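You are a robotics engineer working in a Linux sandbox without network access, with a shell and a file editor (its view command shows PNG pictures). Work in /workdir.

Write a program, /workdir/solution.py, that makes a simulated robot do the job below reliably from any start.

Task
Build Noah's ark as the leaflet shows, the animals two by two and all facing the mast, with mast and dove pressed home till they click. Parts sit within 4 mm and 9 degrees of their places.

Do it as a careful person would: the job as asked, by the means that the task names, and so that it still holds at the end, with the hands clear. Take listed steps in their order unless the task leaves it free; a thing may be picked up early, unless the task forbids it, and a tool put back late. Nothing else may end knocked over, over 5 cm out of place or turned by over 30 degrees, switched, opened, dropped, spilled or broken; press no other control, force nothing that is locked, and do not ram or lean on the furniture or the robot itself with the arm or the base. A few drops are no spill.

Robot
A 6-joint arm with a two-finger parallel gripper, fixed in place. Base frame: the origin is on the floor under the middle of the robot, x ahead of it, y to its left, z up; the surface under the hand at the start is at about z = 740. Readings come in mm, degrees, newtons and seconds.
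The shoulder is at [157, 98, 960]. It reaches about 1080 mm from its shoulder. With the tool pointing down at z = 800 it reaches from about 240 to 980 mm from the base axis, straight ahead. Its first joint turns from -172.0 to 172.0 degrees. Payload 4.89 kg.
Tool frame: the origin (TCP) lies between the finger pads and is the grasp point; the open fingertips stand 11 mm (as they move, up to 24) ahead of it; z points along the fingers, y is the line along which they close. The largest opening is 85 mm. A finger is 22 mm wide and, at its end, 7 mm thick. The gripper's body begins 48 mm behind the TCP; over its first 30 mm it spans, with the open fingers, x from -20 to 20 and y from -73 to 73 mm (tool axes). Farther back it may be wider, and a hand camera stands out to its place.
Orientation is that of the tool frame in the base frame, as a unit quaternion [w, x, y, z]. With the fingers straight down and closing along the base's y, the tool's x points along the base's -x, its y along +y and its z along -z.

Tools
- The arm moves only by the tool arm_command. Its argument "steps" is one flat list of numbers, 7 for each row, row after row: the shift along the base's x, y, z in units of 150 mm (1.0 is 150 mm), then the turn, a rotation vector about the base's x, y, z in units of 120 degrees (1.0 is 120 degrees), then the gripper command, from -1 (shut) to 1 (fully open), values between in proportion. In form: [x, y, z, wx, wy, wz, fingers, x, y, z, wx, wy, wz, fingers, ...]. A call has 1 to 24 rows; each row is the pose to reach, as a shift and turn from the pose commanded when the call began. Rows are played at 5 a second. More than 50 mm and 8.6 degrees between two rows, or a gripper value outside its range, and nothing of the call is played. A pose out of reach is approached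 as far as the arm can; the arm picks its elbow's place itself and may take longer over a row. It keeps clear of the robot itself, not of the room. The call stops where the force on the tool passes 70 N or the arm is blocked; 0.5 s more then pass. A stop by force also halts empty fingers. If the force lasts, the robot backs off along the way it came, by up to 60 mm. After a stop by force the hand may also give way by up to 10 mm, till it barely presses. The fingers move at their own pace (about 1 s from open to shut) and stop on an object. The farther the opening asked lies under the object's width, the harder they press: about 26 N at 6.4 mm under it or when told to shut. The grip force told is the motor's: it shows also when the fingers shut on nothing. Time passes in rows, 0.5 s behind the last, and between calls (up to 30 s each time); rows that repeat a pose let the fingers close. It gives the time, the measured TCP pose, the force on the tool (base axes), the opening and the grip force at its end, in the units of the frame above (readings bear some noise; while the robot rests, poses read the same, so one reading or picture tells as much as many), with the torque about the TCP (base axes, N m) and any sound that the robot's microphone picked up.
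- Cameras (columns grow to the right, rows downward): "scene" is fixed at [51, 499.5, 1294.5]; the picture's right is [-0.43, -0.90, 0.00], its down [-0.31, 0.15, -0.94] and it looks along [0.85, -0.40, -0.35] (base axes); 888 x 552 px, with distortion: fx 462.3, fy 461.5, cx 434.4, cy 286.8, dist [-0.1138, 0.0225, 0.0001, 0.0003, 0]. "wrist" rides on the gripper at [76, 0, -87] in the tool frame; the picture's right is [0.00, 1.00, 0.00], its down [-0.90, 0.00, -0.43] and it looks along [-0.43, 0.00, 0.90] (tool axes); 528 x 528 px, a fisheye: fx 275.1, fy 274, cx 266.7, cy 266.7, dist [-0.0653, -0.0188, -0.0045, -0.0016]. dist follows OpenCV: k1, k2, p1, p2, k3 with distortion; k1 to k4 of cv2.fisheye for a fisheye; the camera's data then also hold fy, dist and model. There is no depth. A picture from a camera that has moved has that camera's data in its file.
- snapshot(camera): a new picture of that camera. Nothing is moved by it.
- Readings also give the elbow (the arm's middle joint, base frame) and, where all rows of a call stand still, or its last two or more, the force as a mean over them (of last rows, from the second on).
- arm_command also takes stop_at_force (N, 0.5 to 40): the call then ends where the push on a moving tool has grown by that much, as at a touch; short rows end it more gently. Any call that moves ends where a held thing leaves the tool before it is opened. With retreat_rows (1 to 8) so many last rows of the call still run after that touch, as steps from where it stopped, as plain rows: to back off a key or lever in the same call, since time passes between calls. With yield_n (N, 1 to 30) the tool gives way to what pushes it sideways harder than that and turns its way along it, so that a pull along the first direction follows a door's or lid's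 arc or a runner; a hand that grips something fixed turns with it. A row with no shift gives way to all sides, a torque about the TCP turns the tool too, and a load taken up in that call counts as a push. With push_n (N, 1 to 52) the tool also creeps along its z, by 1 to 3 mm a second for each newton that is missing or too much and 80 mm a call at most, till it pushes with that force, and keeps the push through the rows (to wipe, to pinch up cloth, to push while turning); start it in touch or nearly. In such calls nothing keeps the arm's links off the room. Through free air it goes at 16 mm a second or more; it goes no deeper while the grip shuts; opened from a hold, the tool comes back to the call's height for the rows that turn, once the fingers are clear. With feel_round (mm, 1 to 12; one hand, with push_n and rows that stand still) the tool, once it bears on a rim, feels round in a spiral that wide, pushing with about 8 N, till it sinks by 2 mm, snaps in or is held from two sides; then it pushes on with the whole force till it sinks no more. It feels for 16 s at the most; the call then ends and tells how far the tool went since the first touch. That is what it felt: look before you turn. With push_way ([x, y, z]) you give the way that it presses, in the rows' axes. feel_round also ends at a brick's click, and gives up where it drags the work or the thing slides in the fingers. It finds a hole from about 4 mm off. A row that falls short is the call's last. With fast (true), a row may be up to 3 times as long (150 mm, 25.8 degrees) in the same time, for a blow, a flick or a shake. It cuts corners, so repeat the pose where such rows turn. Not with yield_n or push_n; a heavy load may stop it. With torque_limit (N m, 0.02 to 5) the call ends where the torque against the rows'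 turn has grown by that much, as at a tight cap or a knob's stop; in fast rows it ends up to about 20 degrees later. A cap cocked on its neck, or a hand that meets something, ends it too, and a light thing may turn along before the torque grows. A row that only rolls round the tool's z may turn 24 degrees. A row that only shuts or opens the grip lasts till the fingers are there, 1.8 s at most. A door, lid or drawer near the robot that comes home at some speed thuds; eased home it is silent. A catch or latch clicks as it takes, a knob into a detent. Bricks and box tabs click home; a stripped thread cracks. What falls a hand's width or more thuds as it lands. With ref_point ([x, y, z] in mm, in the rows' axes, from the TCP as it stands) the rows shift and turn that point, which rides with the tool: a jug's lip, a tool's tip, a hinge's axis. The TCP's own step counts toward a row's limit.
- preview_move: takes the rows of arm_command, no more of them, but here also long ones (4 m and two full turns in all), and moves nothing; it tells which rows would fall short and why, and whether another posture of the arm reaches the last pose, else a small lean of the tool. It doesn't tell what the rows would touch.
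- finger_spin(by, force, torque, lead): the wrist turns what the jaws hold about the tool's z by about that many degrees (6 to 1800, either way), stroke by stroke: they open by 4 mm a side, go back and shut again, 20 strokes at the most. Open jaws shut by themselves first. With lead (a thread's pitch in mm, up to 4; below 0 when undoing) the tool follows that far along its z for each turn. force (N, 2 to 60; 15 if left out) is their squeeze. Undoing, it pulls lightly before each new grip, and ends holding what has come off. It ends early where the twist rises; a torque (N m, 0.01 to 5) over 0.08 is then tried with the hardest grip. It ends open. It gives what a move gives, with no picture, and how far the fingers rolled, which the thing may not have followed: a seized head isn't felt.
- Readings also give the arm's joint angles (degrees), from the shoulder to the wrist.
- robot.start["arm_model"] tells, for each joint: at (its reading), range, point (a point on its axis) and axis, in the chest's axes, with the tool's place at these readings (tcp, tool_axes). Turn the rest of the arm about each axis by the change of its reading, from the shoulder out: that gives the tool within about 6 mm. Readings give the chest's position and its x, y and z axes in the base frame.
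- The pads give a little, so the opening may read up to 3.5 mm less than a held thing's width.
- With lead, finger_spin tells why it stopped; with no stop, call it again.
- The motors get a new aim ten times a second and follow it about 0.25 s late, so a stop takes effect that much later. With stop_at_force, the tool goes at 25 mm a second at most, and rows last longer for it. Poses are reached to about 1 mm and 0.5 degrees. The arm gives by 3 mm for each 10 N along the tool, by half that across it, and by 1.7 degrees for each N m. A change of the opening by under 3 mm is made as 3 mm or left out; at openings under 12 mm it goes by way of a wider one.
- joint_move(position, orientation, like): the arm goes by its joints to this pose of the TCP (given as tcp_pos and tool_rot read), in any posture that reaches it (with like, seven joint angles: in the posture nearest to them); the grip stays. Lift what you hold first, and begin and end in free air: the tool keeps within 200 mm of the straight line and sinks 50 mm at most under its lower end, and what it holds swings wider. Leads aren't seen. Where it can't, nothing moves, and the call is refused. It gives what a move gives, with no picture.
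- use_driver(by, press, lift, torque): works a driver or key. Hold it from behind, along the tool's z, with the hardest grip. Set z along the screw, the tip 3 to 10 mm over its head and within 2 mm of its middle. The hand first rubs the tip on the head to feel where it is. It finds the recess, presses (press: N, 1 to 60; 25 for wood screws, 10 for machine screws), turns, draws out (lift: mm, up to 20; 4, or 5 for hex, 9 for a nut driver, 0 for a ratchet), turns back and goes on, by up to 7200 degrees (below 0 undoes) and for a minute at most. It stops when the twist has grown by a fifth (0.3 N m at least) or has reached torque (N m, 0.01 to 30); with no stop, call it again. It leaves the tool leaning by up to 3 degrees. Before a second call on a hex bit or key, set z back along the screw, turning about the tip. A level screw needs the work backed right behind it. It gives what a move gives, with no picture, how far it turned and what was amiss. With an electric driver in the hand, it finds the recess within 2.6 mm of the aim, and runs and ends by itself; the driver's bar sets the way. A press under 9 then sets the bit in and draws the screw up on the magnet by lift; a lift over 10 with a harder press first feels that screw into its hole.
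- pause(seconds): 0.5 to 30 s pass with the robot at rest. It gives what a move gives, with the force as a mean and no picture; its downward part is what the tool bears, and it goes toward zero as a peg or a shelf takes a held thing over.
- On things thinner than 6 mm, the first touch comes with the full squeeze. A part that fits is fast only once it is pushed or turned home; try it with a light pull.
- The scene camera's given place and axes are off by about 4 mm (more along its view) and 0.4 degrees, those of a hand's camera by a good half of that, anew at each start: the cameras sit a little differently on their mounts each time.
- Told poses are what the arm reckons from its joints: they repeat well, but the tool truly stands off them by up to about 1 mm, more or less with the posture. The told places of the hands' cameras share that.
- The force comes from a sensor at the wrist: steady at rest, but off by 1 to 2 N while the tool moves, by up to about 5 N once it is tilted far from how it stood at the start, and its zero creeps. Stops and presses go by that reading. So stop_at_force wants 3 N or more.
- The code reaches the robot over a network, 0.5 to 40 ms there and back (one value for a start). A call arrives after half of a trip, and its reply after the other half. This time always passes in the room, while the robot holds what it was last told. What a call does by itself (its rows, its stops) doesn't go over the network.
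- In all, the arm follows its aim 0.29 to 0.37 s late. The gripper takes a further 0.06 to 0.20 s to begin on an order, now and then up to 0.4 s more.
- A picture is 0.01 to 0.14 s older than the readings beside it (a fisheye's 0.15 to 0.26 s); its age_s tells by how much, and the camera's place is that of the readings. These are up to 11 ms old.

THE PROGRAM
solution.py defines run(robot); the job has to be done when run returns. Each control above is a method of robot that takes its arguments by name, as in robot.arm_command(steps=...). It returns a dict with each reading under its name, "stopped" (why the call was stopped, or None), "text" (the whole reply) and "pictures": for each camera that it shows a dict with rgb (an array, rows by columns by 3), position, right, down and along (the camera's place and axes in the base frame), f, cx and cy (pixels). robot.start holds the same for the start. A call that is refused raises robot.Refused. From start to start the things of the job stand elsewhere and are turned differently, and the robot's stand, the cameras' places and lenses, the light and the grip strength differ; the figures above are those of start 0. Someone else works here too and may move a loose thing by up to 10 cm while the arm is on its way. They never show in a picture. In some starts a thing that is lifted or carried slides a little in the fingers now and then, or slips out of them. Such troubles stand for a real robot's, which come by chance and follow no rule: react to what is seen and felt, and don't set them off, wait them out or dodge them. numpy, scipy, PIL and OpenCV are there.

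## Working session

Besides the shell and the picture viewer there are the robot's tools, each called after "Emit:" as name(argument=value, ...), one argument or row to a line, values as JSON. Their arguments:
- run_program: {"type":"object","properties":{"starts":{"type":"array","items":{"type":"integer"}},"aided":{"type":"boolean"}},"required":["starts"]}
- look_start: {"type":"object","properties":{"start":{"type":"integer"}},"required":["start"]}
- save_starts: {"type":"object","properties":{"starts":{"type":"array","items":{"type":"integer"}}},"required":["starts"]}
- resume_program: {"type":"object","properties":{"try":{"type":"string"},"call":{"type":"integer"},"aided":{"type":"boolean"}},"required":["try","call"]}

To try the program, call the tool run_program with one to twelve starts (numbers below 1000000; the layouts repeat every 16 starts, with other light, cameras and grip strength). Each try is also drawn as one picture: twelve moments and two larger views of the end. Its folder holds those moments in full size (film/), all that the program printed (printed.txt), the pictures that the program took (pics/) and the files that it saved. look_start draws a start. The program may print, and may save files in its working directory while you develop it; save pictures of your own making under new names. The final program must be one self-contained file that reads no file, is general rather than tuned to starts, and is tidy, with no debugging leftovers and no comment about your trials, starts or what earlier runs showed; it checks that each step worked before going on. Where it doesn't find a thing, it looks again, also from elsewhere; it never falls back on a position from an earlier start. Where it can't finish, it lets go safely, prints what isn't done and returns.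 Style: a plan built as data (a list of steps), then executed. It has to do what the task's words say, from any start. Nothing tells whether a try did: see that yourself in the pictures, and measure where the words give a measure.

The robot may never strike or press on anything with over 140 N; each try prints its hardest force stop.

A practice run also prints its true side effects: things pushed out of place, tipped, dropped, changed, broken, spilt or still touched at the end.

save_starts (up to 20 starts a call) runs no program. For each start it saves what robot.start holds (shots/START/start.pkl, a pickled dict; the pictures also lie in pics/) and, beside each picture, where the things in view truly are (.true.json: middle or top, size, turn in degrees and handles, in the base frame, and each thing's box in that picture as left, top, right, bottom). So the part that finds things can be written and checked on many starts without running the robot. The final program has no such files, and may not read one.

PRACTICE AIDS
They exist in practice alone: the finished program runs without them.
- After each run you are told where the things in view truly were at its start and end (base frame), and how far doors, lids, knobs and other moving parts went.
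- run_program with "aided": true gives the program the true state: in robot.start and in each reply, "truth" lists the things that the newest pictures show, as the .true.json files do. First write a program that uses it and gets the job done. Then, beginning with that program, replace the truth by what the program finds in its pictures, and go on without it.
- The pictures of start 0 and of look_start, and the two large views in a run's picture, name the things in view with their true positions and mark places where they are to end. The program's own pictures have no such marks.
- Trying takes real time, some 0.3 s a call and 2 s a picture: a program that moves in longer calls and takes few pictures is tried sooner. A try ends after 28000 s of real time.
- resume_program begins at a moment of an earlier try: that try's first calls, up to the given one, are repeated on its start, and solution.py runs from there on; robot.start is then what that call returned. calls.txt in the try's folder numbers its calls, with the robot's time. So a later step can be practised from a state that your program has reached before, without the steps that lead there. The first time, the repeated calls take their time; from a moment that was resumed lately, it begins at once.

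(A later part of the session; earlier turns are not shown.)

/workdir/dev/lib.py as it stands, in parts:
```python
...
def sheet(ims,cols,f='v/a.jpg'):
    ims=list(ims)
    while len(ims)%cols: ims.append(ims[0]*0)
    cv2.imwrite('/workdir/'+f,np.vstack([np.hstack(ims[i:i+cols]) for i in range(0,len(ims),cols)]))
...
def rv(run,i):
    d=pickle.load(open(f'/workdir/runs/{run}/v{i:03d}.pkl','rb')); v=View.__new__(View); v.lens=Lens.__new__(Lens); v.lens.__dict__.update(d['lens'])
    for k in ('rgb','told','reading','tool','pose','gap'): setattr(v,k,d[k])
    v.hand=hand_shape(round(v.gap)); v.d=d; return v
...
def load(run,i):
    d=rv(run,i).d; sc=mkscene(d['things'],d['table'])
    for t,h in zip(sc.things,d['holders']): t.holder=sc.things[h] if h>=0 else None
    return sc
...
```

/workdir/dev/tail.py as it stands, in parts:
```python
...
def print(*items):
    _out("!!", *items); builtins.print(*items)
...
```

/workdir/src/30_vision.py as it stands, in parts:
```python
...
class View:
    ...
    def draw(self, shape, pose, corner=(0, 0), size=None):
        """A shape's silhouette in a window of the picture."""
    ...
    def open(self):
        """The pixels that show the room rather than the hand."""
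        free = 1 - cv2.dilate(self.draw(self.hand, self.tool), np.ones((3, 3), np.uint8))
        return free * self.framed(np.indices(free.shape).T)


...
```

```bash
cd /workdir && cat src/50_plan.py; cat dev/drop.py; cat dev/ed.py
```

```text
# ---------------------------------------------------------------- grasps and ways

# For each part: its width in the fingers, how far down it the fingertips may go, and the places along it to grip.
GRIPS = {"lion": (14, 14, (0, -11, 11)), "elephant": (14, 16, (0, -11, 11)), "sheep": (14, 14, (0, -11, 11)),
         "giraffe": (14, 33, (2,)), "dove": (12, 18, (0,)), "gable": (6, 36, (0,)), "wall": (6, 20, (0, -32, 32)),
         "roof": (10, 36.5, (0, -20, 20, -40, 40)), "rainbow": (8, 100, (0,)), "blue doll": (20.5, 16, (0,)),
         "purple doll": (20.5, 16, (0,)), "mast": (12, 57, (0,)), "ring": (31, 3.5, (0,))}
# To turn a fallen part: points to pinch, each with the line along which the fingers close and the width there.
X, Y, Z = np.eye(3)
BASE_PINCHES = [((0, 0, 3), X, 36), ((11, 0, 5), Y, 14), ((-11, 0, 5), Y, 14)]
DOLL_PINCHES = [((0, 0, 22), Y, 20.5), ((0, 0, 44.5), Y, 19), ((0, 0, 6), Y, 20.5), ((0, 0, 27), Z, 54)]
PINCHES = {"lion": [((0.2, 0, 38), (0.99, 0, -0.14), 43.5), ((8, 0, 23.7), Z, 47.5), ((0, 0, 28), Y, 14),
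                    ((13, 0, 39), Y, 14), *BASE_PINCHES],
           "elephant": [((0.2, 0, 33), X, 42.5), ((2, 0, 24), Z, 48), ((-9, 0, 23.4), Z, 47), ((0, 0, 30), Y, 14),
                        ((12, 0, 40), Y, 14), ((-12, 0, 37), Y, 14), *BASE_PINCHES],
           "sheep": [((1.2, 0, 30.8), (0.96, 0, 0.28), 41.5), ((-2, 0, 19.4), Z, 38.7), ((0, 0, 26), Y, 14),
                     ((-11, 0, 31), Y, 14), *BASE_PINCHES],
           "giraffe": [((-2.6, 0, 37), X, 30), ((9.9, 0, 58), (0.99, 0, -0.135), 7.6), ((2, 0, 39), Y, 14),
                       ((10, 0, 58), Y, 14), ((14, 0, 74), Y, 14), ((-9, 0, 23.2), Z, 46.4), *BASE_PINCHES],
           "dove": [((0.2, 0, 25), X, 36), ((-5, 0, 20.6), Z, 41), ((0, 0, 26), Y, 12), ((0, 0, 3), X, 19),
                    ((0, 0, 8), Y, 19)],
           "gable": [((0, 0, 32), X, 76), ((0, 0, 10), X, 76), ((0, 0, 36.9), Z, 73.8)]
                    + [((x, 0, z), Y, 6) for x, z in ((0, 48), (0, 62), (0, 12), (-27, 18), (27, 18))],
           "wall": [((x, 0, 19.5), Z, 39) for x in (0, -22, 22, -45, 45)] + [((x, 0, 29), Y, 6) for x in (0, -38, 38)],
           "roof": [((x, 0, 45), Y, 10) for x in (0, -40, 40)]
                   + [((x, 32 * side, 11.3), (0, 0.62 * side, 0.78), 4) for x in (0, -40, 40) for side in (-1, 1)],
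           "rainbow": [((x, 0, z), *hold) for x, z, hold in product((-45.5, 45.5), (58, 20), ((X, 21), (Y, 8)))]
                      + [((0, 0, 113.5), Z, 21), ((0, 0, 113.5), Y, 8)],
           "blue doll": DOLL_PINCHES, "purple doll": DOLL_PINCHES,
           "mast": [((0, 0, z), Y, 12) for z in (70, 45, 15)] + [((0, 0, 105), Y, 8)],
           "ring": [((0, 0, 10), turn(z=spin)[1, :3], 31) for spin in range(0, 180, 30)] + [((0, 0, 8), Z, 16)]}
LEANS = (0, 12, -12, 25, -25, 38, -38, 50, -50)
PICK_ROOM, RELEASE_ROOM = 12.0, 8.0


@dataclass(eq=False)
class Grasp:
    """Tool poses in a part's axes: once it is held, and before the shutting fingers have squared it up."""
    tool: np.ndarray
    approach: np.ndarray
    width: float
    opening: float
    cost: float
    exact: bool = True
    slanting: bool = False  # whether the hand comes along its fingers rather than from above


@dataclass
class Move:
    """A part taken with a grasp and put in a pose."""
    cost: float
    grasp: Grasp
    pose: np.ndarray


def clearance(tool, boxes, points):
    """The least distance, up to 25, from points to boxes that ride with the tool."""
    local = np.float32(apply(inverse(tool), points))
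    local = local[((local > boxes[:, 0].min(0) - 25) & (local < boxes[:, 1].max(0) + 25)).all(1)][:, None]
    outside = np.maximum(np.float32(boxes[:, 0]) - local, local - np.float32(boxes[:, 1])).clip(0)
    return float(np.sqrt((outside ** 2).sum(2).min(initial=25 ** 2)))


def lowest(tool, boxes):
    return tool[2, 3] + np.minimum(boxes[:, 0] * tool[2, :3], boxes[:, 1] * tool[2, :3]).sum(1).min()


@lru_cache(None)
def grasps_of(name):
    """The ways to hold an upright part; the best first."""
    width, floor, places = GRIPS[name]
    back, grasps = shift(z=10 - fingertip(width)), []
    for x, yaw, lean in product(places, range(0, 360, 15 if name in ROUND else 180), LEANS):
        pinch = x, 0, floor + 10 * np.cos(np.radians(lean)) + 11 * np.sin(np.radians(abs(lean)))
        tool, cost = hand_at(pinch, yaw, lean) @ back, abs(x - places[0]) / 8 + abs(lean) / 8
        if clearance(tool, hand_boxes(width)[-3:], shape_of(name).skin) > 1:
            grasps.append(Grasp(tool, tool, width, width + PICK_ROOM, cost))
            for skew in (-25, 25) if name not in ROUND and abs(lean) > 30 else ():
                grasps.append(Grasp(tool, hand_at(pinch, yaw + skew, lean) @ back, width, width + 42, cost + 10, False))
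    return sorted(grasps, key=lambda grasp: grasp.cost)


@lru_cache(None)
def turning_grasps(name, *ups):
    """The ways to hold a part that keep the fingers off the table whichever of some sides is up; the best first."""
    shape, grasps = shape_of(name), []
    floors = [np.array([[*up, -(shape.corners @ up).min()]] * 3) for up in ups]
    for (point, line, width), sign, roll in product(PINCHES[name], (1, -1), range(0, 360, 9)):
        pinch, boxes = shift(*point), hand_boxes(width)
        pinch[:3, :3] = Rotation.align_vectors(np.multiply(line, sign), Y)[0].as_matrix() @ turn(y=roll)[:3, :3]
        lean = np.degrees(np.arccos((-np.array(ups) @ pinch[:3, 2]).min().clip(-1, 1)))
        for bite, side in product((11, 8, 6, 4, 3, 2, 1.3), (0, 1, -1)) if lean < 60 else ():
            tool = pinch @ shift(side * (11 - bite), 0, bite - fingertip(width))
            if min(lowest(floor @ tool, boxes) for floor in floors) > 1.1:
                if clearance(tool, hand_boxes(width + 3), shape.skin) > 0.4:
                    cost = lean / 8 + 9 / bite + np.linalg.norm(point - shape.middle) / 10
                    grasps.append(Grasp(tool, tool, width, min(width + PICK_ROOM, Arm.OPEN), cost, False))
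                    grasps.append(Grasp(tool, tool, width, width + 6, cost + 6, False, lean > 8))
                    for skew in (-25, 25) if name not in ROUND and width < 15 and lean > 30 else ():
                        askew = shift(*point) @ turn(*skew * np.array(ups[0])) @ shift(*np.negative(point)) @ tool
                        grasps.append(Grasp(tool, askew, width, width + 42, cost + 10, False))
                    break
    return sorted(grasps, key=lambda grasp: grasp.cost)


@lru_cache(None)
def ways_up(name):
    """A part's rests in rows: upright, those from which one move stands it up, and those that take two."""
    rows, left = [rests_of(name)[:1]], rests_of(name)[1:]
    for _ in range(2):
        near = [any(turning_grasps(name, up_of(rest), up_of(other)) for other in rows[-1]) for rest in left]
        rows.append([rest for rest, is_near in zip(left, near) if is_near])
        left = [rest for rest, is_near in zip(left, near) if not is_near]
    return rows


def hover(name, pose, tool, slanting=False):
    """The pose above a part from which the open fingers slide to a tool pose without meeting it."""
    top = apply(pose, shape_of(name).corners)[:, 2].max()
    way = -tool[:3, 2] if slanting else Z - tool[:3, 1] * tool[2, 1]
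    return shift(*way / way[2] * max(top + 12 - lowest(tool, hand_boxes(12)[:2]), 40)) @ tool


class Planner:
    """Finds grasps for a part, and ways, that keep clear of everything else in the scene."""

    def __init__(self, scene, links, part=None, ignored=()):
        self.scene, self.links, self.part = scene, links, part
        self.others = [thing for thing in scene.things if thing not in (part, *ignored)]
        self.points = np.concatenate([apply(thing.pose, thing.shape.skin) for thing in self.others] + [[(0, 0, 0)]])
        self.known_access, self.known_spots, self.known_routes = {}, {}, {}

    def access(self, pose, relative, opening, slanting=False):
        """The cost of coming down to a tool pose given in the part's axes; infinite where it can't be."""
        key = pose.tobytes(), relative.tobytes(), opening, slanting
        if key not in self.known_access:
            self.known_access[key] = self._access(pose, pose @ relative, hand_boxes(opening), slanting)
        return self.known_access[key]

    def _access(self, pose, tool, boxes, slanting):
        if self.links.joints(tool) is None or min(lowest(tool, boxes), lowest(tool, boxes[4:]) - 5) < TABLE_Z + 1:
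            return np.inf
        above = hover(self.part.name, pose, tool, slanting)
        if self.links.joints(shift(z=25) @ above) is None:
            return np.inf
        points = self.points[self.points[:, 2] > lowest(tool, boxes) - 1.5]
        points = points[(abs(points[:, :2] - apply(tool, (0, 0, -90))[:2]) < 200).all(1)]
        least = 25
        for stage in np.linspace(tool, above, 4):
            least = min(least, clearance(stage, boxes, points))
            if least < 1.5:
                return np.inf
        return max(20 / least - 2, 0)

    def best(self, start, goals, grasps):
        """The cheapest move from a pose to one of the goals, or None."""
        choice = Move(np.inf, None, None)
        for grasp in grasps:
            if grasp.cost + 0.5 >= choice.cost:
                break
            first = grasp.cost + self.access(start, grasp.approach, grasp.opening, grasp.slanting)
            for goal in goals:
                if first + 0.5 < choice.cost:
                    cost = first + self.access(goal, grasp.tool, grasp.width + RELEASE_ROOM)
                    choice = Move(cost, grasp, goal) if cost < choice.cost else choice
        return choice if choice.grasp else None

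    def free_spots(self, rest):
        """Poses on the table with room for the part to rest, the handiest first."""
        if rest.tobytes() not in self.known_spots:
            self.known_spots[rest.tobytes()] = [spot for _, spot in sorted(self._spots(rest), key=itemgetter(0))]
        return self.known_spots[rest.tobytes()]

    def _spots(self, rest):
        scene = self.scene
        free = cv2.erode(scene.cells(scene.table.corners), np.ones((13, 13)))
        for thing in self.others:
            free &= 1 - scene.cells(apply(thing.pose, thing.shape.corners))
        gaps = np.uint8((cv2.distanceTransform(free, cv2.DIST_L2, 5) * scene.CELL).clip(0, 60))
        stretch = (abs(np.linalg.norm(scene.GRID - self.links.root[:2], axis=2) - 640) - 120).clip(0)
        for yaw in range(0, 360, 30):
            foot = scene.cells(apply(shift(*scene.GRID[20, 20]) @ turn(z=yaw) @ rest, self.part.shape.corners))
            room = cv2.erode(gaps, foot[:41, :41])
            cost = np.where((room > 10) & (stretch < 260), stretch / 4 - room, np.inf)
            for _ in range(7):
                if cost.min() < np.inf:
                    row, column = np.unravel_index(cost.argmin(), cost.shape)
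                    spot = shift(*scene.GRID[row, column], TABLE_Z) @ turn(z=yaw) @ rest
                    yield cost.min() + apart(spot, self.part.pose)[0] / 10, spot
                    cv2.circle(cost, (int(column), int(row)), 14, np.inf, -1)

    def grasps(self, start, end=None):
        """The grasps for a move to a pose on the table, or else to a place that calls for an exact hold."""
        name, upright = self.part.name, tilt_of(start) < 30
        if end is None:
            return [grasp for grasp in grasps_of(name) if grasp.exact and upright]
        may_twist = start is not self.part.pose or not self.part.holder
        plain = [grasp for grasp in grasps_of(name) if may_twist or grasp.exact]
        if upright and tilt_of(end) < 1 and self.graspable(start, plain):
            return plain
        turning = turning_grasps(name, up_of(start), up_of(end))
        return [grasp for grasp in turning if may_twist or grasp.approach is grasp.tool]

    def graspable(self, pose, grasps):
        return any(self.access(pose, grasp.approach, grasp.opening, grasp.slanting) < np.inf for grasp in grasps)

    def way_out(self):
        """The shift that takes the part from where it lies without catching on anything; straight up if that does."""
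        skin, others = apply(self.part.pose, self.part.shape.skin), cKDTree(self.points)
        for slope, heading in product((90, 45, 15), range(0, 360, 30)) if not self.part.holder else ():
            way = (turn(z=heading) @ turn(y=-slope))[:3, 0]
            if all(others.query(skin + way * length)[0].min() > 1.5 for length in range(8, 41, 8)):
                if others.query(skin + way * 40 + Z * 25)[0].min() > 1.5:
                    return shift(*way * 40)
        return shift(z=25)

    def routes(self, start, goals, count):
        """The first moves of ways to get from a pose to a goal in so many moves, each with the cost of all."""
        if count == 1:
            yield from filter(None, [self.best(start, goals, self.grasps(start))])
        for rest in chain(*ways_up(self.part.name)[:count - 1]):
            for spot in self.free_spots(rest):
                move, key = self.best(start, [spot], self.grasps(start, rest)), (spot.tobytes(), count)
                if move and key not in self.known_routes:
                    self.known_routes[key] = next(self.routes(spot, goals, count - 1), None)
                if move and self.known_routes[key]:
                    yield Move(move.cost + self.known_routes[key].cost, move.grasp, spot)

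    def next_move(self, goals):
        """The first of the fewest moves that bring the part to one of the goals, or None."""
        open_goal = any(self.best(goal, [goal], self.grasps(goal)) for goal in goals)
        for count in range(1, 6) if open_goal else ():
            moves = list(islice(self.routes(self.part.pose, goals, count), 8))
            if moves:
                return min(moves, key=attrgetter("cost"))
        return None

    def move_away(self, point):
        """A move that takes the part, lying as it does, away from a point, or None."""
        start = self.part.pose
        rest = rest_near(self.part.name, start)
        spots = [spot for spot in self.free_spots(rest) if np.linalg.norm(spot[:3, 3] - point) > 190]
        return self.best(start, spots, self.grasps(start, rest))

    def drag(self):
        """A move in which the shut fingers press on the part and draw it to where it can be grasped, or None."""
        start, scene = self.part.pose, self.scene
        grasps = turning_grasps(self.part.name, up_of(start))
        if self.graspable(start, grasps):
            return None
        skin, others = apply(start, self.part.shape.skin), cKDTree(self.points)
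        top = skin[skin[:, 2] > skin[:, 2].max() - 1.5]
        for length, heading in product((30, 55, 80), range(0, 360, 30)):
            way = turn(z=heading)[:3, 0]
            end = shift(*way * length) @ start
            gaps = [others.query(skin + way * so_far + 4 * Z)[0].min() for so_far in range(0, length + 1, 5)]
            level = scene.floor_at(self.part.middle) == scene.floor_at(self.part.middle + way * (length + 12))
            if level and min(gaps) >= min(gaps[0], 2) and self.graspable(end, grasps[:len(grasps) // 3]):
                points = top[np.argsort(-top @ way)][len(top) // 6::8]
                for point, lean, yaw in product(points, (0, 20, 40), range(0, 360, 30)):
                    tool = inverse(start) @ hand_at(point, yaw, lean) @ shift(-9 * (lean > 0), 0, -fingertip(0))
                    if max(self.access(pose, tool, 0) for pose in np.linspace(start, end, 4)) < np.inf:
                        return Move(0, Grasp(tool, tool, 0, 0, 0), end)
        return None

    def across(self, start, goal, straight=True, step=45.0):
        """Rows that turn the joints evenly; with straight, the TCP keeps to a line. None if out of reach."""
        slack = 30 if self.links.joints(start, slack=3) is None else 4
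        ends = [self.links.joints(start, slack), self.links.joints(goal, slack=3)]
        if ends[0] is None or ends[1] is None:
            return None
        count = int(max(apart(start, goal)[0] / step, apart(start, goal)[1] / 8)) + 1
        while True:
            rows = [start] + [self.links.frames(q)[2] for q in np.linspace(*ends, count + 1)[1:-1]] + [goal]
            if straight:
                rows = [shift(*(point - row[:3, 3])) @ row
                        for row, point in zip(rows, np.linspace(start[:3, 3], goal[:3, 3], count + 1))]
            if (np.array([apart(*pair) for pair in zip(rows, rows[1:])]) < (46, 8.1)).all():
                return rows[1:] if all(self.links.joints(row, slack) is not None for row in rows) else None
            count += 1 + count // 8

    def raised(self, pose, z):
        """A pose taken up to a height, with the fingers tipped outward if the arm needs that to reach."""
        top, (x, y) = shift(z=z - pose[2, 3]) @ pose, unit(pose[:2, 3] - self.links.root[:2])
        for lean in range(0, 30, 4):
            top[:3, :3] = (turn(y * lean, -x * lean) @ pose)[:3, :3]
            if self.links.joints(top, slack=2) is not None:
                break
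        return top

    def clear(self, rows, boxes, margins):
        points = self.points[self.points[:, 2] > min(lowest(row, boxes) for row in rows) - 25]
        return all(min(clearance(row, boxes, points), lowest(row, boxes) - TABLE_Z) > margin
                   for row, margin in zip(rows, margins))

    def way(self, start, goal, boxes):
        """The lowest clear way from one pose to another: the rows up, across and down."""
        high = max(start[2, 3], goal[2, 3])
        for margin, z, straight in product((16, 5), np.arange(high, max(high, TABLE_Z + 380) + 1, 15), (True, False)):
            first, last = self.raised(start, z), self.raised(goal, z)
            legs = [self.across(start, first, step=30), self.across(first, last, straight),
                    self.across(last, goal, step=25)]
            if any(leg is None for leg in legs):
                continue
            rows = [first] + legs[1]
            rows += [shift(*(a[:3, 3] - b[:3, 3]) / 2) @ b for a, b in zip(rows, rows[1:])]
            margins = [min(margin, *(1 + 0.4 * sum(apart(row, end)) for end in (start, goal, first, last)))
                       for row in rows]
            if self.clear(rows, boxes, margins):
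                return legs
        raise Trouble("there is no clear way")




import random
ROUNDS = 1
DROP = dict(p=0.4, only=None)
_line_up, _R, _DROPPED = Builder.line_up, [], set()
def _lu(self, place):
    if not _R: _R.append(random.Random(int(self.eye.mount[0, 3] * 1000)))
    R, robot, key = _R[0], self.arm.robot, tuple(place.local[:3, 3].round())
    if place.holder is not self.hull or key in _DROPPED: return _line_up(self, place)
    _DROPPED.add(key)
    if R.random() > (DROP["only"].get(self.held.name, DROP["p"]) if DROP["only"] else DROP["p"]): return _line_up(self, place)
    play, arm = self.arm.play, self.arm
    def bad(poses, opening=None, **kw):
        del arm.play
        k = R.randrange(max(1, len(poses)))
        first = max(0, k - 12)
        if first: play(poses[:first])
        rows = (poses + poses[-1:] * 5)[first:k + 4]; o = arm.pose
        steps = [[*(p[:3, 3] - o[:3, 3]) / 150, *turn_between(o, p) / 120, -1 if i + first < k else 2 * (arm.gap + 5) / 85 - 1] for i, p in enumerate(rows)]
        arm.note(robot.arm_command(steps=np.ravel(steps).tolist())); arm._follow(rows[-1])
        log("DROPPED", self.held.name, k, len(poses))
        play([arm.pose] * 3, arm.gap + 3); play(arm.line(arm.pose @ shift(z=-30))); arm.grip(0)
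        if arm.gap > 2.5: return "still held"
    arm.play = bad
    return _line_up(self, place)
Builder.line_up = _lu
def print(*items):
    _out("!!", *items)
    if items[0][0].isupper(): builtins.print(*items)
import glob
def sub(a,b):
    hits=[f for f in glob.glob('/workdir/src/*.py') if a in open(f).read()]
    assert len(hits)==1,(hits,a); s=open(hits[0]).read(); assert s.count(a)==1,(a,s.count(a)); open(hits[0],'w').write(s.replace(a,b))
```

```bash
cd /workdir && grep -n -i -E "stand|rack|mast|stowed" runs/027_start70/log.txt | cut -c1-170 | head -50; echo; grep -n -i -E "stand|rack|met|stowed" runs/027_start73/log.txt | cut -c1-170 | head -50
```

```text
8:flat rack 0.8
9:holder rack [416.3, 702.58, 740.39] 0.81
10:  stowed gable 0.87
11:  stowed wall 0.91
12:  stowed gable 0.84
13:  stowed wall 0.9
14:  stowed rainbow 0.95
15:flat stand 0.87
16:holder stand [851.03, 56.67, 740.02] 0.91
17:  stowed mast 0.91
32:#27    refit rack [0.71, 0.26, 0.0] [0.0, 0.0, -0.08] 0.92
43:#30    refit rack [0.46, -0.24, 0.0] [-0.0, 0.0, 0.04] 0.95
54:#33    refit rack [-0.11, -1.16, 0.0] [-0.0, 0.0, 0.15] 0.92
59:#34 #35 #36   stowed wall 0.88
64:#37    refit rack [-0.34, -1.38, 0.0] [-0.0, -0.0, -0.31] 0.92
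68:#39    refit rack [0.01, -0.8, 0.0] [0.0, 0.0, -0.09] 0.93
72:#40 #41 #42   stowed wall 0.32
73:  stowed wall 0.35
85:#46 #47 #48   stowed wall 0.57
86:  stowed wall 0.35
360:mast t 1562.9 grasp [-0.0, 0.0, 81.5] 12 0.0 [846.45, 335.41, 775.96] [-0.0, -0.0, 1.0] True
361:#147    refit stand [0.39, 0.2, -0.0] [-0.0, -0.0, 0.17] 1.0
363:DROPPED mast 2 15
364:LOST mast [849.25, 140.44, 840.79]
365:!! mast: it is not in the fingers
366:#148 #149 #150   stowed mast 0.46
367:  found mast [853.59, 22.18, 830.07] -138.02 [-0.06, -0.15, 0.99] 0.62
369:mast t 1598.1 grasp [-0.0, 0.0, 81.5] 12 0.0 [845.53, 334.34, 775.96] [-0.0, -0.0, 1.0] True
370:#151    refit mast [-5.62, -1.66, -0.61] [-0.0, -0.0, -0.0] 0.33
371:LOST mast [853.59, 22.18, 830.07]
372:!! mast: it is not where it was seen
373:#152 #153 #154   stowed mast 0.19
374:#155 #156 #157 #158 #159 #160 #161 #162 #163 #164 #165   stowed mast 0.17
375:!! mast: it is not to be found
377:#166    refit rack [0.35, -0.76, 0.0] [-0.0, -0.0, -0.08] 0.99
409:!! Not in place: mast, ring, dove

6:flat rack 0.74
7:holder rack [796.85, 399.36, 740.14] 0.79
8:  stowed gable 0.86
9:  stowed wall 0.92
10:  stowed gable 0.83
11:  stowed wall 0.88
12:  stowed rainbow 0.94
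13:flat stand 0.84
14:holder stand [739.88, -334.53, 740.03] 0.93
15:  stowed mast 0.92
30:#16    refit rack [0.84, 0.49, 0.0] [0.0, 0.0, 0.12] 0.88
35:#17 #18 #19   stowed gable 0.0
40:#20    refit rack [0.51, -0.41, 0.0] [-0.0, 0.0, -0.1] 0.93
48:#23    refit rack [0.23, 0.03, 0.0] [0.0, 0.0, -0.03] 0.89
56:#26    refit rack [-0.6, -0.24, 0.0] [0.0, 0.0, 0.03] 0.94
65:#29 #30 #31   stowed wall 0.27
66:  stowed wall 0.41
77:   met [0.3, -0.4, 2.8] [-0.36, 0.27, 20.52]
79:!! wall: the fingers met something
80:#35 #36 #37   stowed wall 0.13
81:  stowed wall 0.25
85:   met [-0.1, -0.1, 2.4] [-0.35, -0.25, 20.6]
87:!! wall: the fingers met something
88:#39 #40 #41   stowed wall 0.14
89:  stowed wall 0.22
93:   met [0.2, -0.9, 2.3] [0.06, 0.35, 20.53]
95:!! wall: the fingers met something
96:#43 #44 #45   stowed wall 0.13
97:  stowed wall 0.21
101:   met [0.4, -0.1, 2.8] [-0.28, -0.09, 20.52]
103:!! wall: the fingers met something
104:#47 #48 #49   stowed wall 0.15
105:  stowed wall 0.23
109:   met [0.2, -0.1, 1.9] [-0.44, -0.27, 20.64]
111:!! wall: the fingers met something
112:#51 #52 #53   stowed wall 0.12
113:  stowed wall 0.22
117:   met [-0.5, -0.8, 2.6] [0.28, 0.34, 20.42]
119:!! wall: the fingers met something
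120:#55 #56 #57   stowed wall 0.12
121:  stowed wall 0.21
125:   met [-0.4, -0.4, 2.4] [0.04, -0.03, 20.54]
127:!! wall: the fingers met something
128:#59 #60 #61   stowed wall 0.13
129:  stowed wall 0.25
133:   met [-0.2, -0.6, 2.4] [-0.12, 0.28, 20.42]
135:!! wall: the fingers met something
136:#63 #64 #65   stowed wall 0.13
137:  stowed wall 0.24
141:   met [-0.3, -0.5, 2.0] [0.04, 0.35, 20.33]
```

```bash
cd /workdir && sed -n 358,366p runs/027_start70/log.txt | cut -c1-200; echo; sed -n 54,79p runs/027_start73/log.txt | cut -c1-200; ls runs/027_start70 | head -20; grep -v "^#" runs/027_start70/printed.txt | tail -12 | cut -c1-400
```

```text
   eyes 70 0.44 -43.72
   face 1.0
mast t 1562.9 grasp [-0.0, 0.0, 81.5] 12 0.0 [846.45, 335.41, 775.96] [-0.0, -0.0, 1.0] True
#147    refit stand [0.39, 0.2, -0.0] [-0.0, -0.0, 0.17] 1.0
   grip 11.9 12 [0.11, 0.7, -0.36] [0.62, -0.4, 0.16]
DROPPED mast 2 15
LOST mast [849.25, 140.44, 840.79]
!! mast: it is not in the fingers
#148 #149 #150   stowed mast 0.46

   placed wall [-0.23, 0.08, -0.0] 0.43
wall t 189.8 grasp [43.06, 0.0, 44.13] 6 10.25 [670.0, 525.0, 740.0] [0.0, 0.0, 1.0] False
#26    refit rack [-0.6, -0.24, 0.0] [0.0, 0.0, 0.03] 0.94
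   grip 6.0 6 [2.09, -0.78, 1.72] [0.32, -0.34, -0.06]
#27    in hand -2.94 0.89 [-1.53, 0.19, -2.65] [0.32, -2.6, 0.19] 0.89 False
wall t 225.0 grasp [-0.0, 0.0, 44.44] 6 0.0 [817.35, 62.88, 786.0] [-0.0, 0.0, 1.0] True
#28    refit wall [-0.38, -1.18, 0.0] [-0.0, -0.0, 0.73] 0.89
   grip 6.0 6 [-0.1, -0.08, 0.19] [-0.12, -0.08, -0.24]
DROPPED wall 29 46
LOST wall [778.71, 185.07, 912.92]
!! wall: it is not in the fingers
#29 #30 #31   stowed wall 0.27
  stowed wall 0.41
  found wall [759.18, 273.38, 743.03] 26.01 [-0.0, -1.0, -0.0] 0.96
   refit hull [0.22, 0.46, 0.0] [-0.0, 0.0, 0.07] 0.98
   refit wall [-1.38, 0.26, 0.19] [0.59, 0.49, -0.12] 0.95
   placed wall [-1.44, 0.13, 0.19] 0.39
wall t 264.2 grasp [-47.58, -23.46, 19.5] 39 13.67 [670.0, 564.5, 743.0] [0.0, -1.0, 0.0] False
#32    refit wall [0.52, -0.0, -0.23] [-0.0, 0.07, -0.0] 0.97
   grip 38.8 39 [0.14, 0.7, -0.17] [0.44, -0.31, 0.25]
#33    in hand -9.69 0.44 [-5.02, -0.19, -2.13] [-0.05, -12.53, -0.09] 0.8 True
wall t 304.3 grasp [8.36, -22.08, 19.5] 39 12.55 [639.75, 546.89, 790.0] [1.0, 0.0, 0.0] False
#34    refit wall [-2.78, -0.0, -0.3] [-0.0, 0.21, 0.0] 0.95
   met [0.3, -0.4, 2.8] [-0.36, 0.27, 20.52]
LOST wall [672.71, 545.3, 743.0]
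!! wall: the fingers met something
calls.txt
film
film.png
log.txt
pics
printed.txt
solution.py
v000.pkl
v001.pkl
v002.pkl
v003.pkl
v004.pkl
v005.pkl
v006.pkl
v007.pkl
v008.pkl
v009.pkl
v010.pkl
v011.pkl
v012.pkl
Not in place: mast, ring, dove
```

```bash
cd /workdir && cat dev/lib.py; cat dev/tail.py; cat dev/move.py; sed -n '/^def fit_surely/,/^def /p' src/30_vision.py; sed -n '/^def fit(/,/^def /p' src/30_vision.py
```

```text
import pickle,sys,time,glob
for f in sorted(glob.glob('/workdir/src/*.py')): exec(compile(open(f).read(),f,'exec'))
np.set_printoptions(precision=2,suppress=True,linewidth=170)
def mkview(p):
    t=shift(*p['tcp']); t[:3,:3]=Rotation.from_quat(p['rot'],scalar_first=True).as_matrix(); return View(p,t,p.get('gap',85))
def overlay(v,items,centre=None,half=60,k=4,others=()):
    c=(v.project(apply(items[0][1],shape_of(items[0][0]).middle)) if centre is None else np.array(centre)).astype(int).clip(half,528-half)
    im=cv2.resize(v.rgb[c[1]-half:c[1]+half,c[0]-half:c[0]+half,::-1],None,fx=k,fy=k,interpolation=cv2.INTER_CUBIC)
    for n,p in items:
        at,px,nn,o=seen_edges(v,shape_of(n),p,others)
        for q,oo in zip(px,o): cv2.circle(im,tuple(((q-c+half+.5)*k).astype(int)),1,(0,0,255) if oo else (255,0,255),-1)
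    return im[::-1,::-1].copy()
def sheet(ims,cols,f='v/a.jpg'):
    ims=list(ims)
    while len(ims)%cols: ims.append(ims[0]*0)
    cv2.imwrite('/workdir/'+f,np.vstack([np.hstack(ims[i:i+cols]) for i in range(0,len(ims),cols)]))
TN={'ark hull':'hull','cabin gable':'gable','cabin wall':'wall','cabin roof':'roof','blue peg doll':'blue doll','purple peg doll':'purple doll'}
def truepose(t):
    n=TN.get(t['name'],t['name'].split()[-1]); return n,shift(*t['centre'][:2],t['foot_top_z'][0])@turn(z=t['yaw'])@shift(-shape_of(n).middle[0])
def sub(f,a,b):
    f='/workdir/src/'+f; s=open(f).read(); assert s.count(a)==1,(f,a,s.count(a)); open(f,'w').write(s.replace(a,b))
COL=dict(table=(200,160,120),pale=(255,255,255),wood=(90,160,210),floor=(150,150,200),orange=(0,100,255),yellow=(0,255,255),blue=(255,0,0),purple=(200,0,150),red=(0,0,255),teal=(160,160,0),green=(0,160,0),black=(40,40,40)); COL['lit wood']=(130,200,240)
def paintim(v): return np.uint8(sum(v.paints[n][...,None]/255.*np.array(c) for n,c in COL.items() if n in v.paints))[::-1,::-1]
def rv(run,i):
    d=pickle.load(open(f'/workdir/runs/{run}/v{i:03d}.pkl','rb')); v=View.__new__(View); v.lens=Lens.__new__(Lens); v.lens.__dict__.update(d['lens'])
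    for k in ('rgb','told','reading','tool','pose','gap'): setattr(v,k,d[k])
    v.hand=hand_shape(round(v.gap)); v.d=d; return v
def loadscene(s):
    th,tc=pickle.load(open(f'/workdir/dev/scene{s}.pkl','rb')); return mkscene(th,tc)
def mkscene(th,tc):
    sc=Scene(); sc.things=[Thing(n,p) for n,p in th]; sc.table=Shape(prism(cv2.convexHull(np.float32(tc[:,:2]))[:,0],2,720,740),spacing=60); return sc
K=Kinematics(pickle.load(open('/workdir/shots/0/start.pkl','rb')))
def load(run,i):
    d=rv(run,i).d; sc=mkscene(d['things'],d['table'])
    for t,h in zip(sc.things,d['holders']): t.holder=sc.things[h] if h>=0 else None
    return sc
def plan_map(sc,pts=(),f='v/a.jpg',ret=False):
    im=np.full((800,1000,3),255,np.uint8); P=lambda p:np.int32(np.c_[500-p[:,1]*.6,800-p[:,0]*.6])
    cv2.polylines(im,[cv2.convexHull(P(sc.table.corners))],True,(0,0,0))
    for t in sc.things:
        c=P(apply(t.pose,t.shape.corners)); cv2.polylines(im,[cv2.convexHull(c)],True,(255,0,0)); cv2.putText(im,t.name[:4],tuple(c.mean(0).astype(int).tolist()),0,.35,(0,0,0))
    for p in pts: cv2.circle(im,tuple(P(np.array([p]))[0].tolist()),4,(0,0,255),-1)
    if ret: return im
    cv2.imwrite('/workdir/'+f,im)


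import pickle, traceback, builtins
_picture, _run, _N, _F = Builder.picture, run, [0], []
def _out(*items, end="\n"):
    if not _F: _F.append(open("log.txt", "w"))
    builtins.print(*items, end=end, file=_F[0], flush=True)
def log(*items):
    _out(*(np.round(np.float64(i), 2).tolist() if isinstance(i, (np.ndarray, float, np.floating)) else i for i in items))
def print(*items):
    _out("!!", *items); builtins.print(*items)
def _pic(self):
    snap, got = self.robot.snapshot, {}
    class R:
        def snapshot(_, **kw):
            got.update(snap(**kw)); return got
    robot, self.robot = self.robot, R()
    try: v = _picture(self)
    finally: self.robot = robot
    pickle.dump(dict(rgb=v.rgb, lens=v.lens.__dict__, told=v.told, reading=v.reading, tool=v.tool, pose=v.pose, gap=v.gap, truth=self.arm.reply.get("truth"), truth2=got.get("truth"),
                     things=[(t.name, t.pose) for t in self.scene.things], holders=[self.scene.things.index(t.holder) if t.holder in self.scene.things else -1 for t in self.scene.things],
                     table=self.scene.table and self.scene.table.corners, held=self.held and (self.held.name, self.in_hand), t=self.arm.reply["t"],
                     eye=dict(self.eye.__dict__)), open(f"v{_N[0]:03d}.pkl", "wb"))
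    _out(f"#{_N[0]}", end=" "); _N[0] += 1
    return v
Builder.picture = _pic


import random
ROUNDS = 1
_advance, _R, _MOVED = Builder.advance, [], set()
def _adv(self, step):
    if not _R: _R.append(random.Random(int(self.eye.mount[0, 3] * 1000)))
    R, sc = _R[0], self.scene
    if step not in _MOVED and self.loose(step.part):
        _MOVED.add(step)
        part = self.loose(step.part)[0]
        r = R.random()
        thing = self.hull if r < 0.15 else (part.holder or part) if r < 0.5 or step.part == "mast" else None
        if thing:
            free = sc.cells(sc.table.corners)
            for t in sc.things:
                if t is not thing and t.holder is not thing: free &= 1 - cv2.dilate(sc.cells(apply(t.pose, t.shape.corners)), None, iterations=2)
            for k in range(600):
                d = turn(z=R.uniform(0, 360))[:3, 0] * R.uniform(50 if k < 300 else 15, 100)
                pose = shift(*d) @ thing.pose @ turn(z=R.uniform(-15, 15) * (k % 2))
                if not (sc.cells(apply(pose, thing.shape.corners)) > free).any():
                    log("FAKE MOVE", thing.name, d, apart(pose, thing.pose)[1]); sc.move(thing, pose); break
    return _advance(self, step)
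Builder.advance = _adv
def print(*items):
    _out("!!", *items)
    if items[0][0].isupper(): builtins.print(*items)
def fit_surely(name, pose, views, freedom, others=()):
    """As fit, with a wider search after a poor result."""
    first = fit(name, pose, views, freedom, others, (6, 3, 2))
    if first[1] > 0.75:
        return first
    second = fit(name, pose, views, np.multiply(freedom, 2), others, (14, 10, 8, 6, 4, 3, 2))
    return second if second[1] > first[1] + 0.06 else first


def eyes(view, doll):
def fit(name, pose, views, freedom, others=(), reaches=(5, 3, 2), frame=None):
    """The pose that best explains the edges, and the share of the edges that it explains.

    Freedom tells how far it may shift and turn in a frame, by default the base's axes at the thing's middle.
    """
    frame = shift(*apply(pose, shape_of(name).middle)) if frame is None else frame
    relative, values = inverse(frame) @ pose, np.zeros(8)
    for reach in reaches:
        matches = [Match(view, shape_of(name), pose, reach, COATS[name], others) for view in views]
        matches = [match for match in matches if match.weights.any()]
        if not matches:
            return pose, 0.0

        def errors(v):
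            trial = frame @ nudge(v[:6]) @ relative
            return np.concatenate([match.errors(trial, v[6:]) * match.weights for match in matches])

        values = solve(errors, values, np.r_[freedom, 0.3, 1], reach / 5)
        pose = frame @ nudge(values[:6]) @ relative
    return pose, agreement(matches, pose, values[6:])


def fit_surely(name, pose, views, freedom, others=()):
```

```bash
cd /workdir && cat > dev/t1.py <<'E'
import pickle,sys,numpy as np
np.set_printoptions(precision=1,suppress=True)
def show(run,rng,key):
    for i in rng:
        d=pickle.load(open(f'/workdir/runs/{run}/v{i:03d}.pkl','rb'))
        print(i,round(d['t']),d['tool'][:3,3],[(t['name'],np.round(t['centre'],0).tolist(),t.get('yaw')) for t in (d['truth2'] or []) if any(k in t['name'] for k in key)])
show('027_start73',range(25,31),['rack','rainbow'])
show('027_start70',range(146,150),['stand','mast'])
E
timeout 100 python dev/t1.py | cut -c1-250; grep -n "" runs/027_start73/calls.txt | awk -F'[ :]+' '1' | sed -n '1,3p' | cut -c1-200; grep -n -E "t=?(18[5-9]|19[0-9]|2[0-3][0-9])\b" runs/027_start73/calls.txt | head -3 | cut -c1-200
```

```text
25 190 [869.5  66.1 871. ] []
26 195 [854.  357.9 829.7] []
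27 215 [626.7 524.3 808.7] []
28 229 [670.2 525.  824.9] []
29 254 [809.6 140.7 929.8] []
30 259 [710.7 168.7 930.3] []
146 1563 [586.2 538.3 851.3] []
147 1569 [850.4  56.7 907.3] []
148 1588 [876.8  94.5 930.4] []
149 1593 [779.7 129.5 930.1] []
1:1 3.1 s arm_command
2:2 4.1 s pause
3:3 4.1 s snapshot
```

```bash
cd /workdir && cat > dev/t1.py <<'E'
exec(open('/workdir/dev/lib.py').read())
ims=[]
for run,rng in (('027_start73',(26,27,28,32)),('027_start70',(147,148,149,150))):
    for i in rng:
        v=rv(run,i); print(i, v.d['truth'] is None, v.d['truth2'] is None)
        sc=load(run,i)
        im=v.rgb[:,:,::-1].copy()
        for t in sc.things:
            if t.name in('rack','stand'):
                m=v.draw(t.shape,t.pose); cs,_=cv2.findContours(m,cv2.RETR_EXTERNAL,cv2.CHAIN_APPROX_NONE); cv2.drawContours(im,cs,-1,(0,0,255),1)
        ims.append(cv2.resize(im[::-1,::-1],(440,440),interpolation=cv2.INTER_AREA))
sheet(ims,4)
E
timeout 100 python dev/t1.py | cut -c1-250; awk '$2>188 && $2<232' runs/027_start73/calls.txt | cut -c1-100
```

```text
26 False False
27 False False
28 False False
32 False False
147 False False
148 False False
149 False False
150 False False
98 188.8 s arm_command
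99 189.8 s pause
100 189.8 s snapshot
101 193.6 s arm_command
102 194.6 s pause
103 194.7 s snapshot
104 197.4 s arm_command
105 198.9 s arm_command
106 200.3 s arm_command
107 206.7 s arm_command
108 212.3 s arm_command
109 214.0 s arm_command
110 215.0 s pause
111 215.0 s snapshot
112 219.0 s arm_command
113 220.0 s pause
114 221.1 s arm_command
115 222.1 s pause
116 223.8 s arm_command
117 225.0 s arm_command
118 228.1 s arm_command
119 229.1 s pause
120 229.1 s snapshot
121 231.9 s arm_command
```

View /workdir/v/a.jpg

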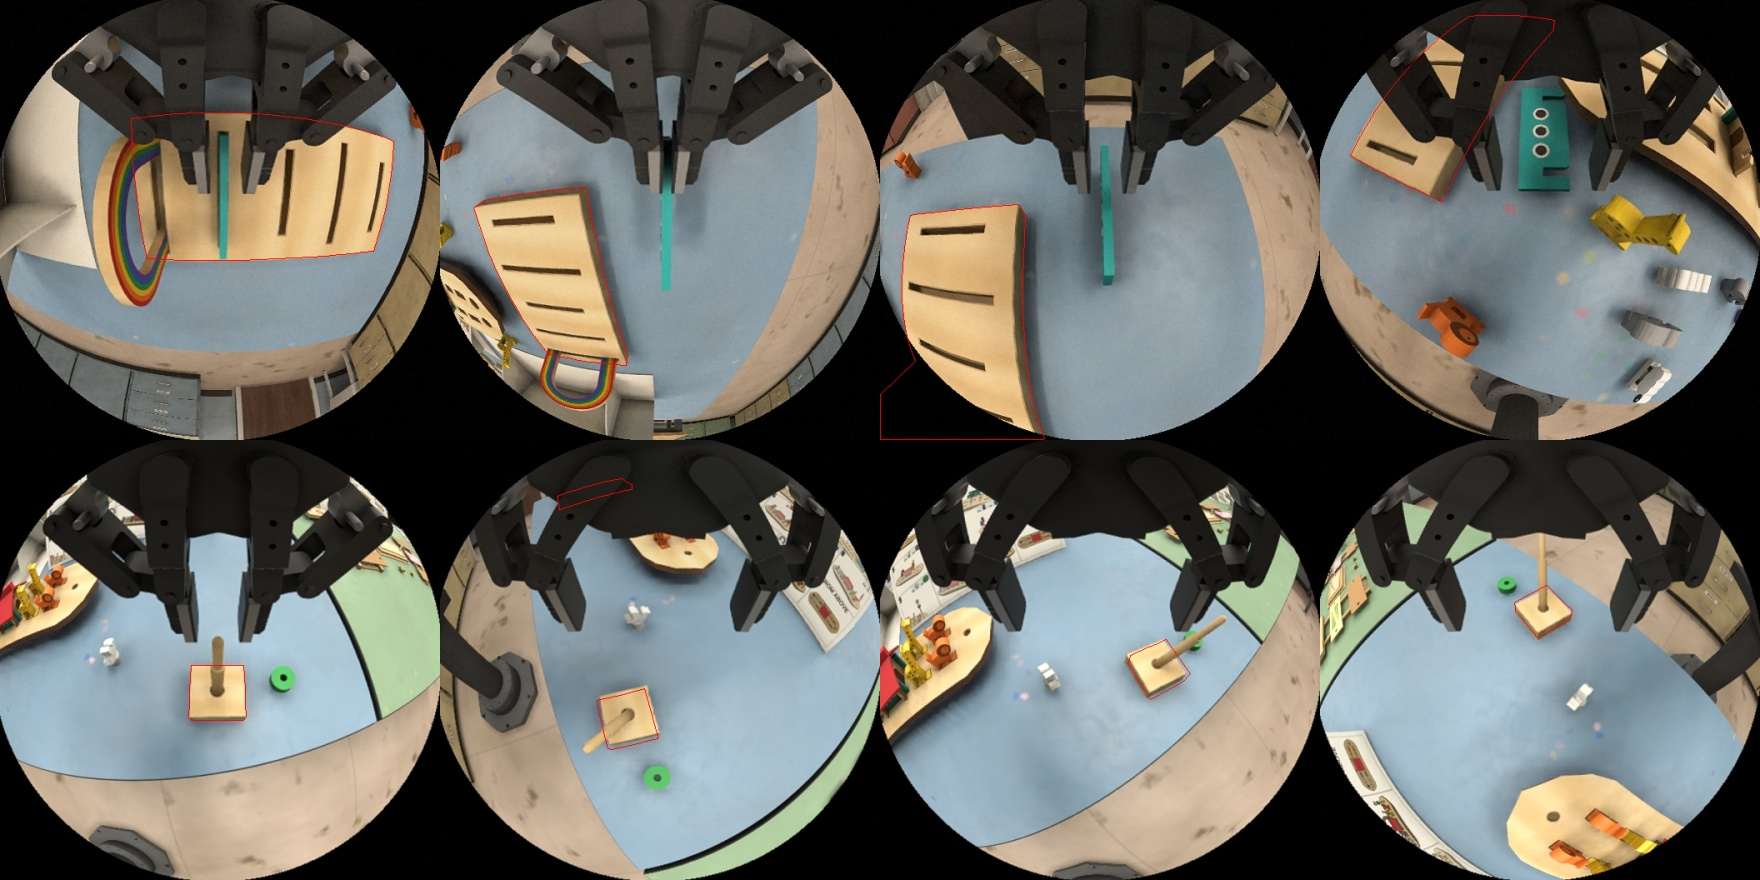

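```bash
cd /workdir && cat > dev/t1.py <<'E'
exec(open('/workdir/dev/lib.py').read())
ims=[]
for run,rng in (('027_start73',(33,34,35,37)),('027_start70',(151,152,153,154))):
    for i in rng:
        v=rv(run,i); T=v.d['truth2']
        print(i, [(t['name'],np.round(t['centre']).tolist(),t.get('yaw'),t.get('tilt')) for t in T if any(k in t['name'] for k in ('rainbow','mast','rack','stand','block'))] if isinstance(T,list) else type(T))
        sc=load(run,i)
        im=v.rgb[:,:,::-1].copy()
        for t in sc.things:
            if t.name in('rack','stand','mast'):
                m=v.draw(t.shape,t.pose); cs,_=cv2.findContours(m,cv2.RETR_EXTERNAL,cv2.CHAIN_APPROX_NONE); cv2.drawContours(im,cs,-1,(0,0,255),1)
        ims.append(cv2.resize(im[::-1,::-1],(440,440),interpolation=cv2.INTER_AREA))
print(str(v.d['truth2'])[:300], str(v.d['truth'])[:300])
sheet(ims,4)
E
timeout 100 python dev/t1.py | cut -c1-650
```

```text
33 []
34 []
35 []
37 []
151 []
152 []
153 []
154 []
[{'name': 'ark hull', 'centre': [714.0, 466.0, 763.0], 'size': [464.0, 144.0, 46.0], 'yaw': -45.0, 'tilt': 0, 'foot_top_z': [740.0, 786.0]}, {'name': 'cabin gable', 'centre': [739.0, 441.0, 813.0], 'size': [76.0, 6.0, 74.0], 'yaw': 45.0, 'tilt': 0, 'foot_top_z': [776.0, 850.0]}, {'name': 'cabin wall [{'name': 'ark hull', 'centre': [714.0, 466.0, 763.0], 'size': [464.0, 144.0, 46.0], 'yaw': -45.0, 'tilt': 0, 'foot_top_z': [740.0, 786.0]}, {'name': 'cabin gable', 'centre': [739.0, 441.0, 813.0], 'size': [76.0, 6.0, 74.0], 'yaw': 45.0, 'tilt': 0, 'foot_top_z': [776.0, 850.0]}, {'name': 'cabin wall
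```

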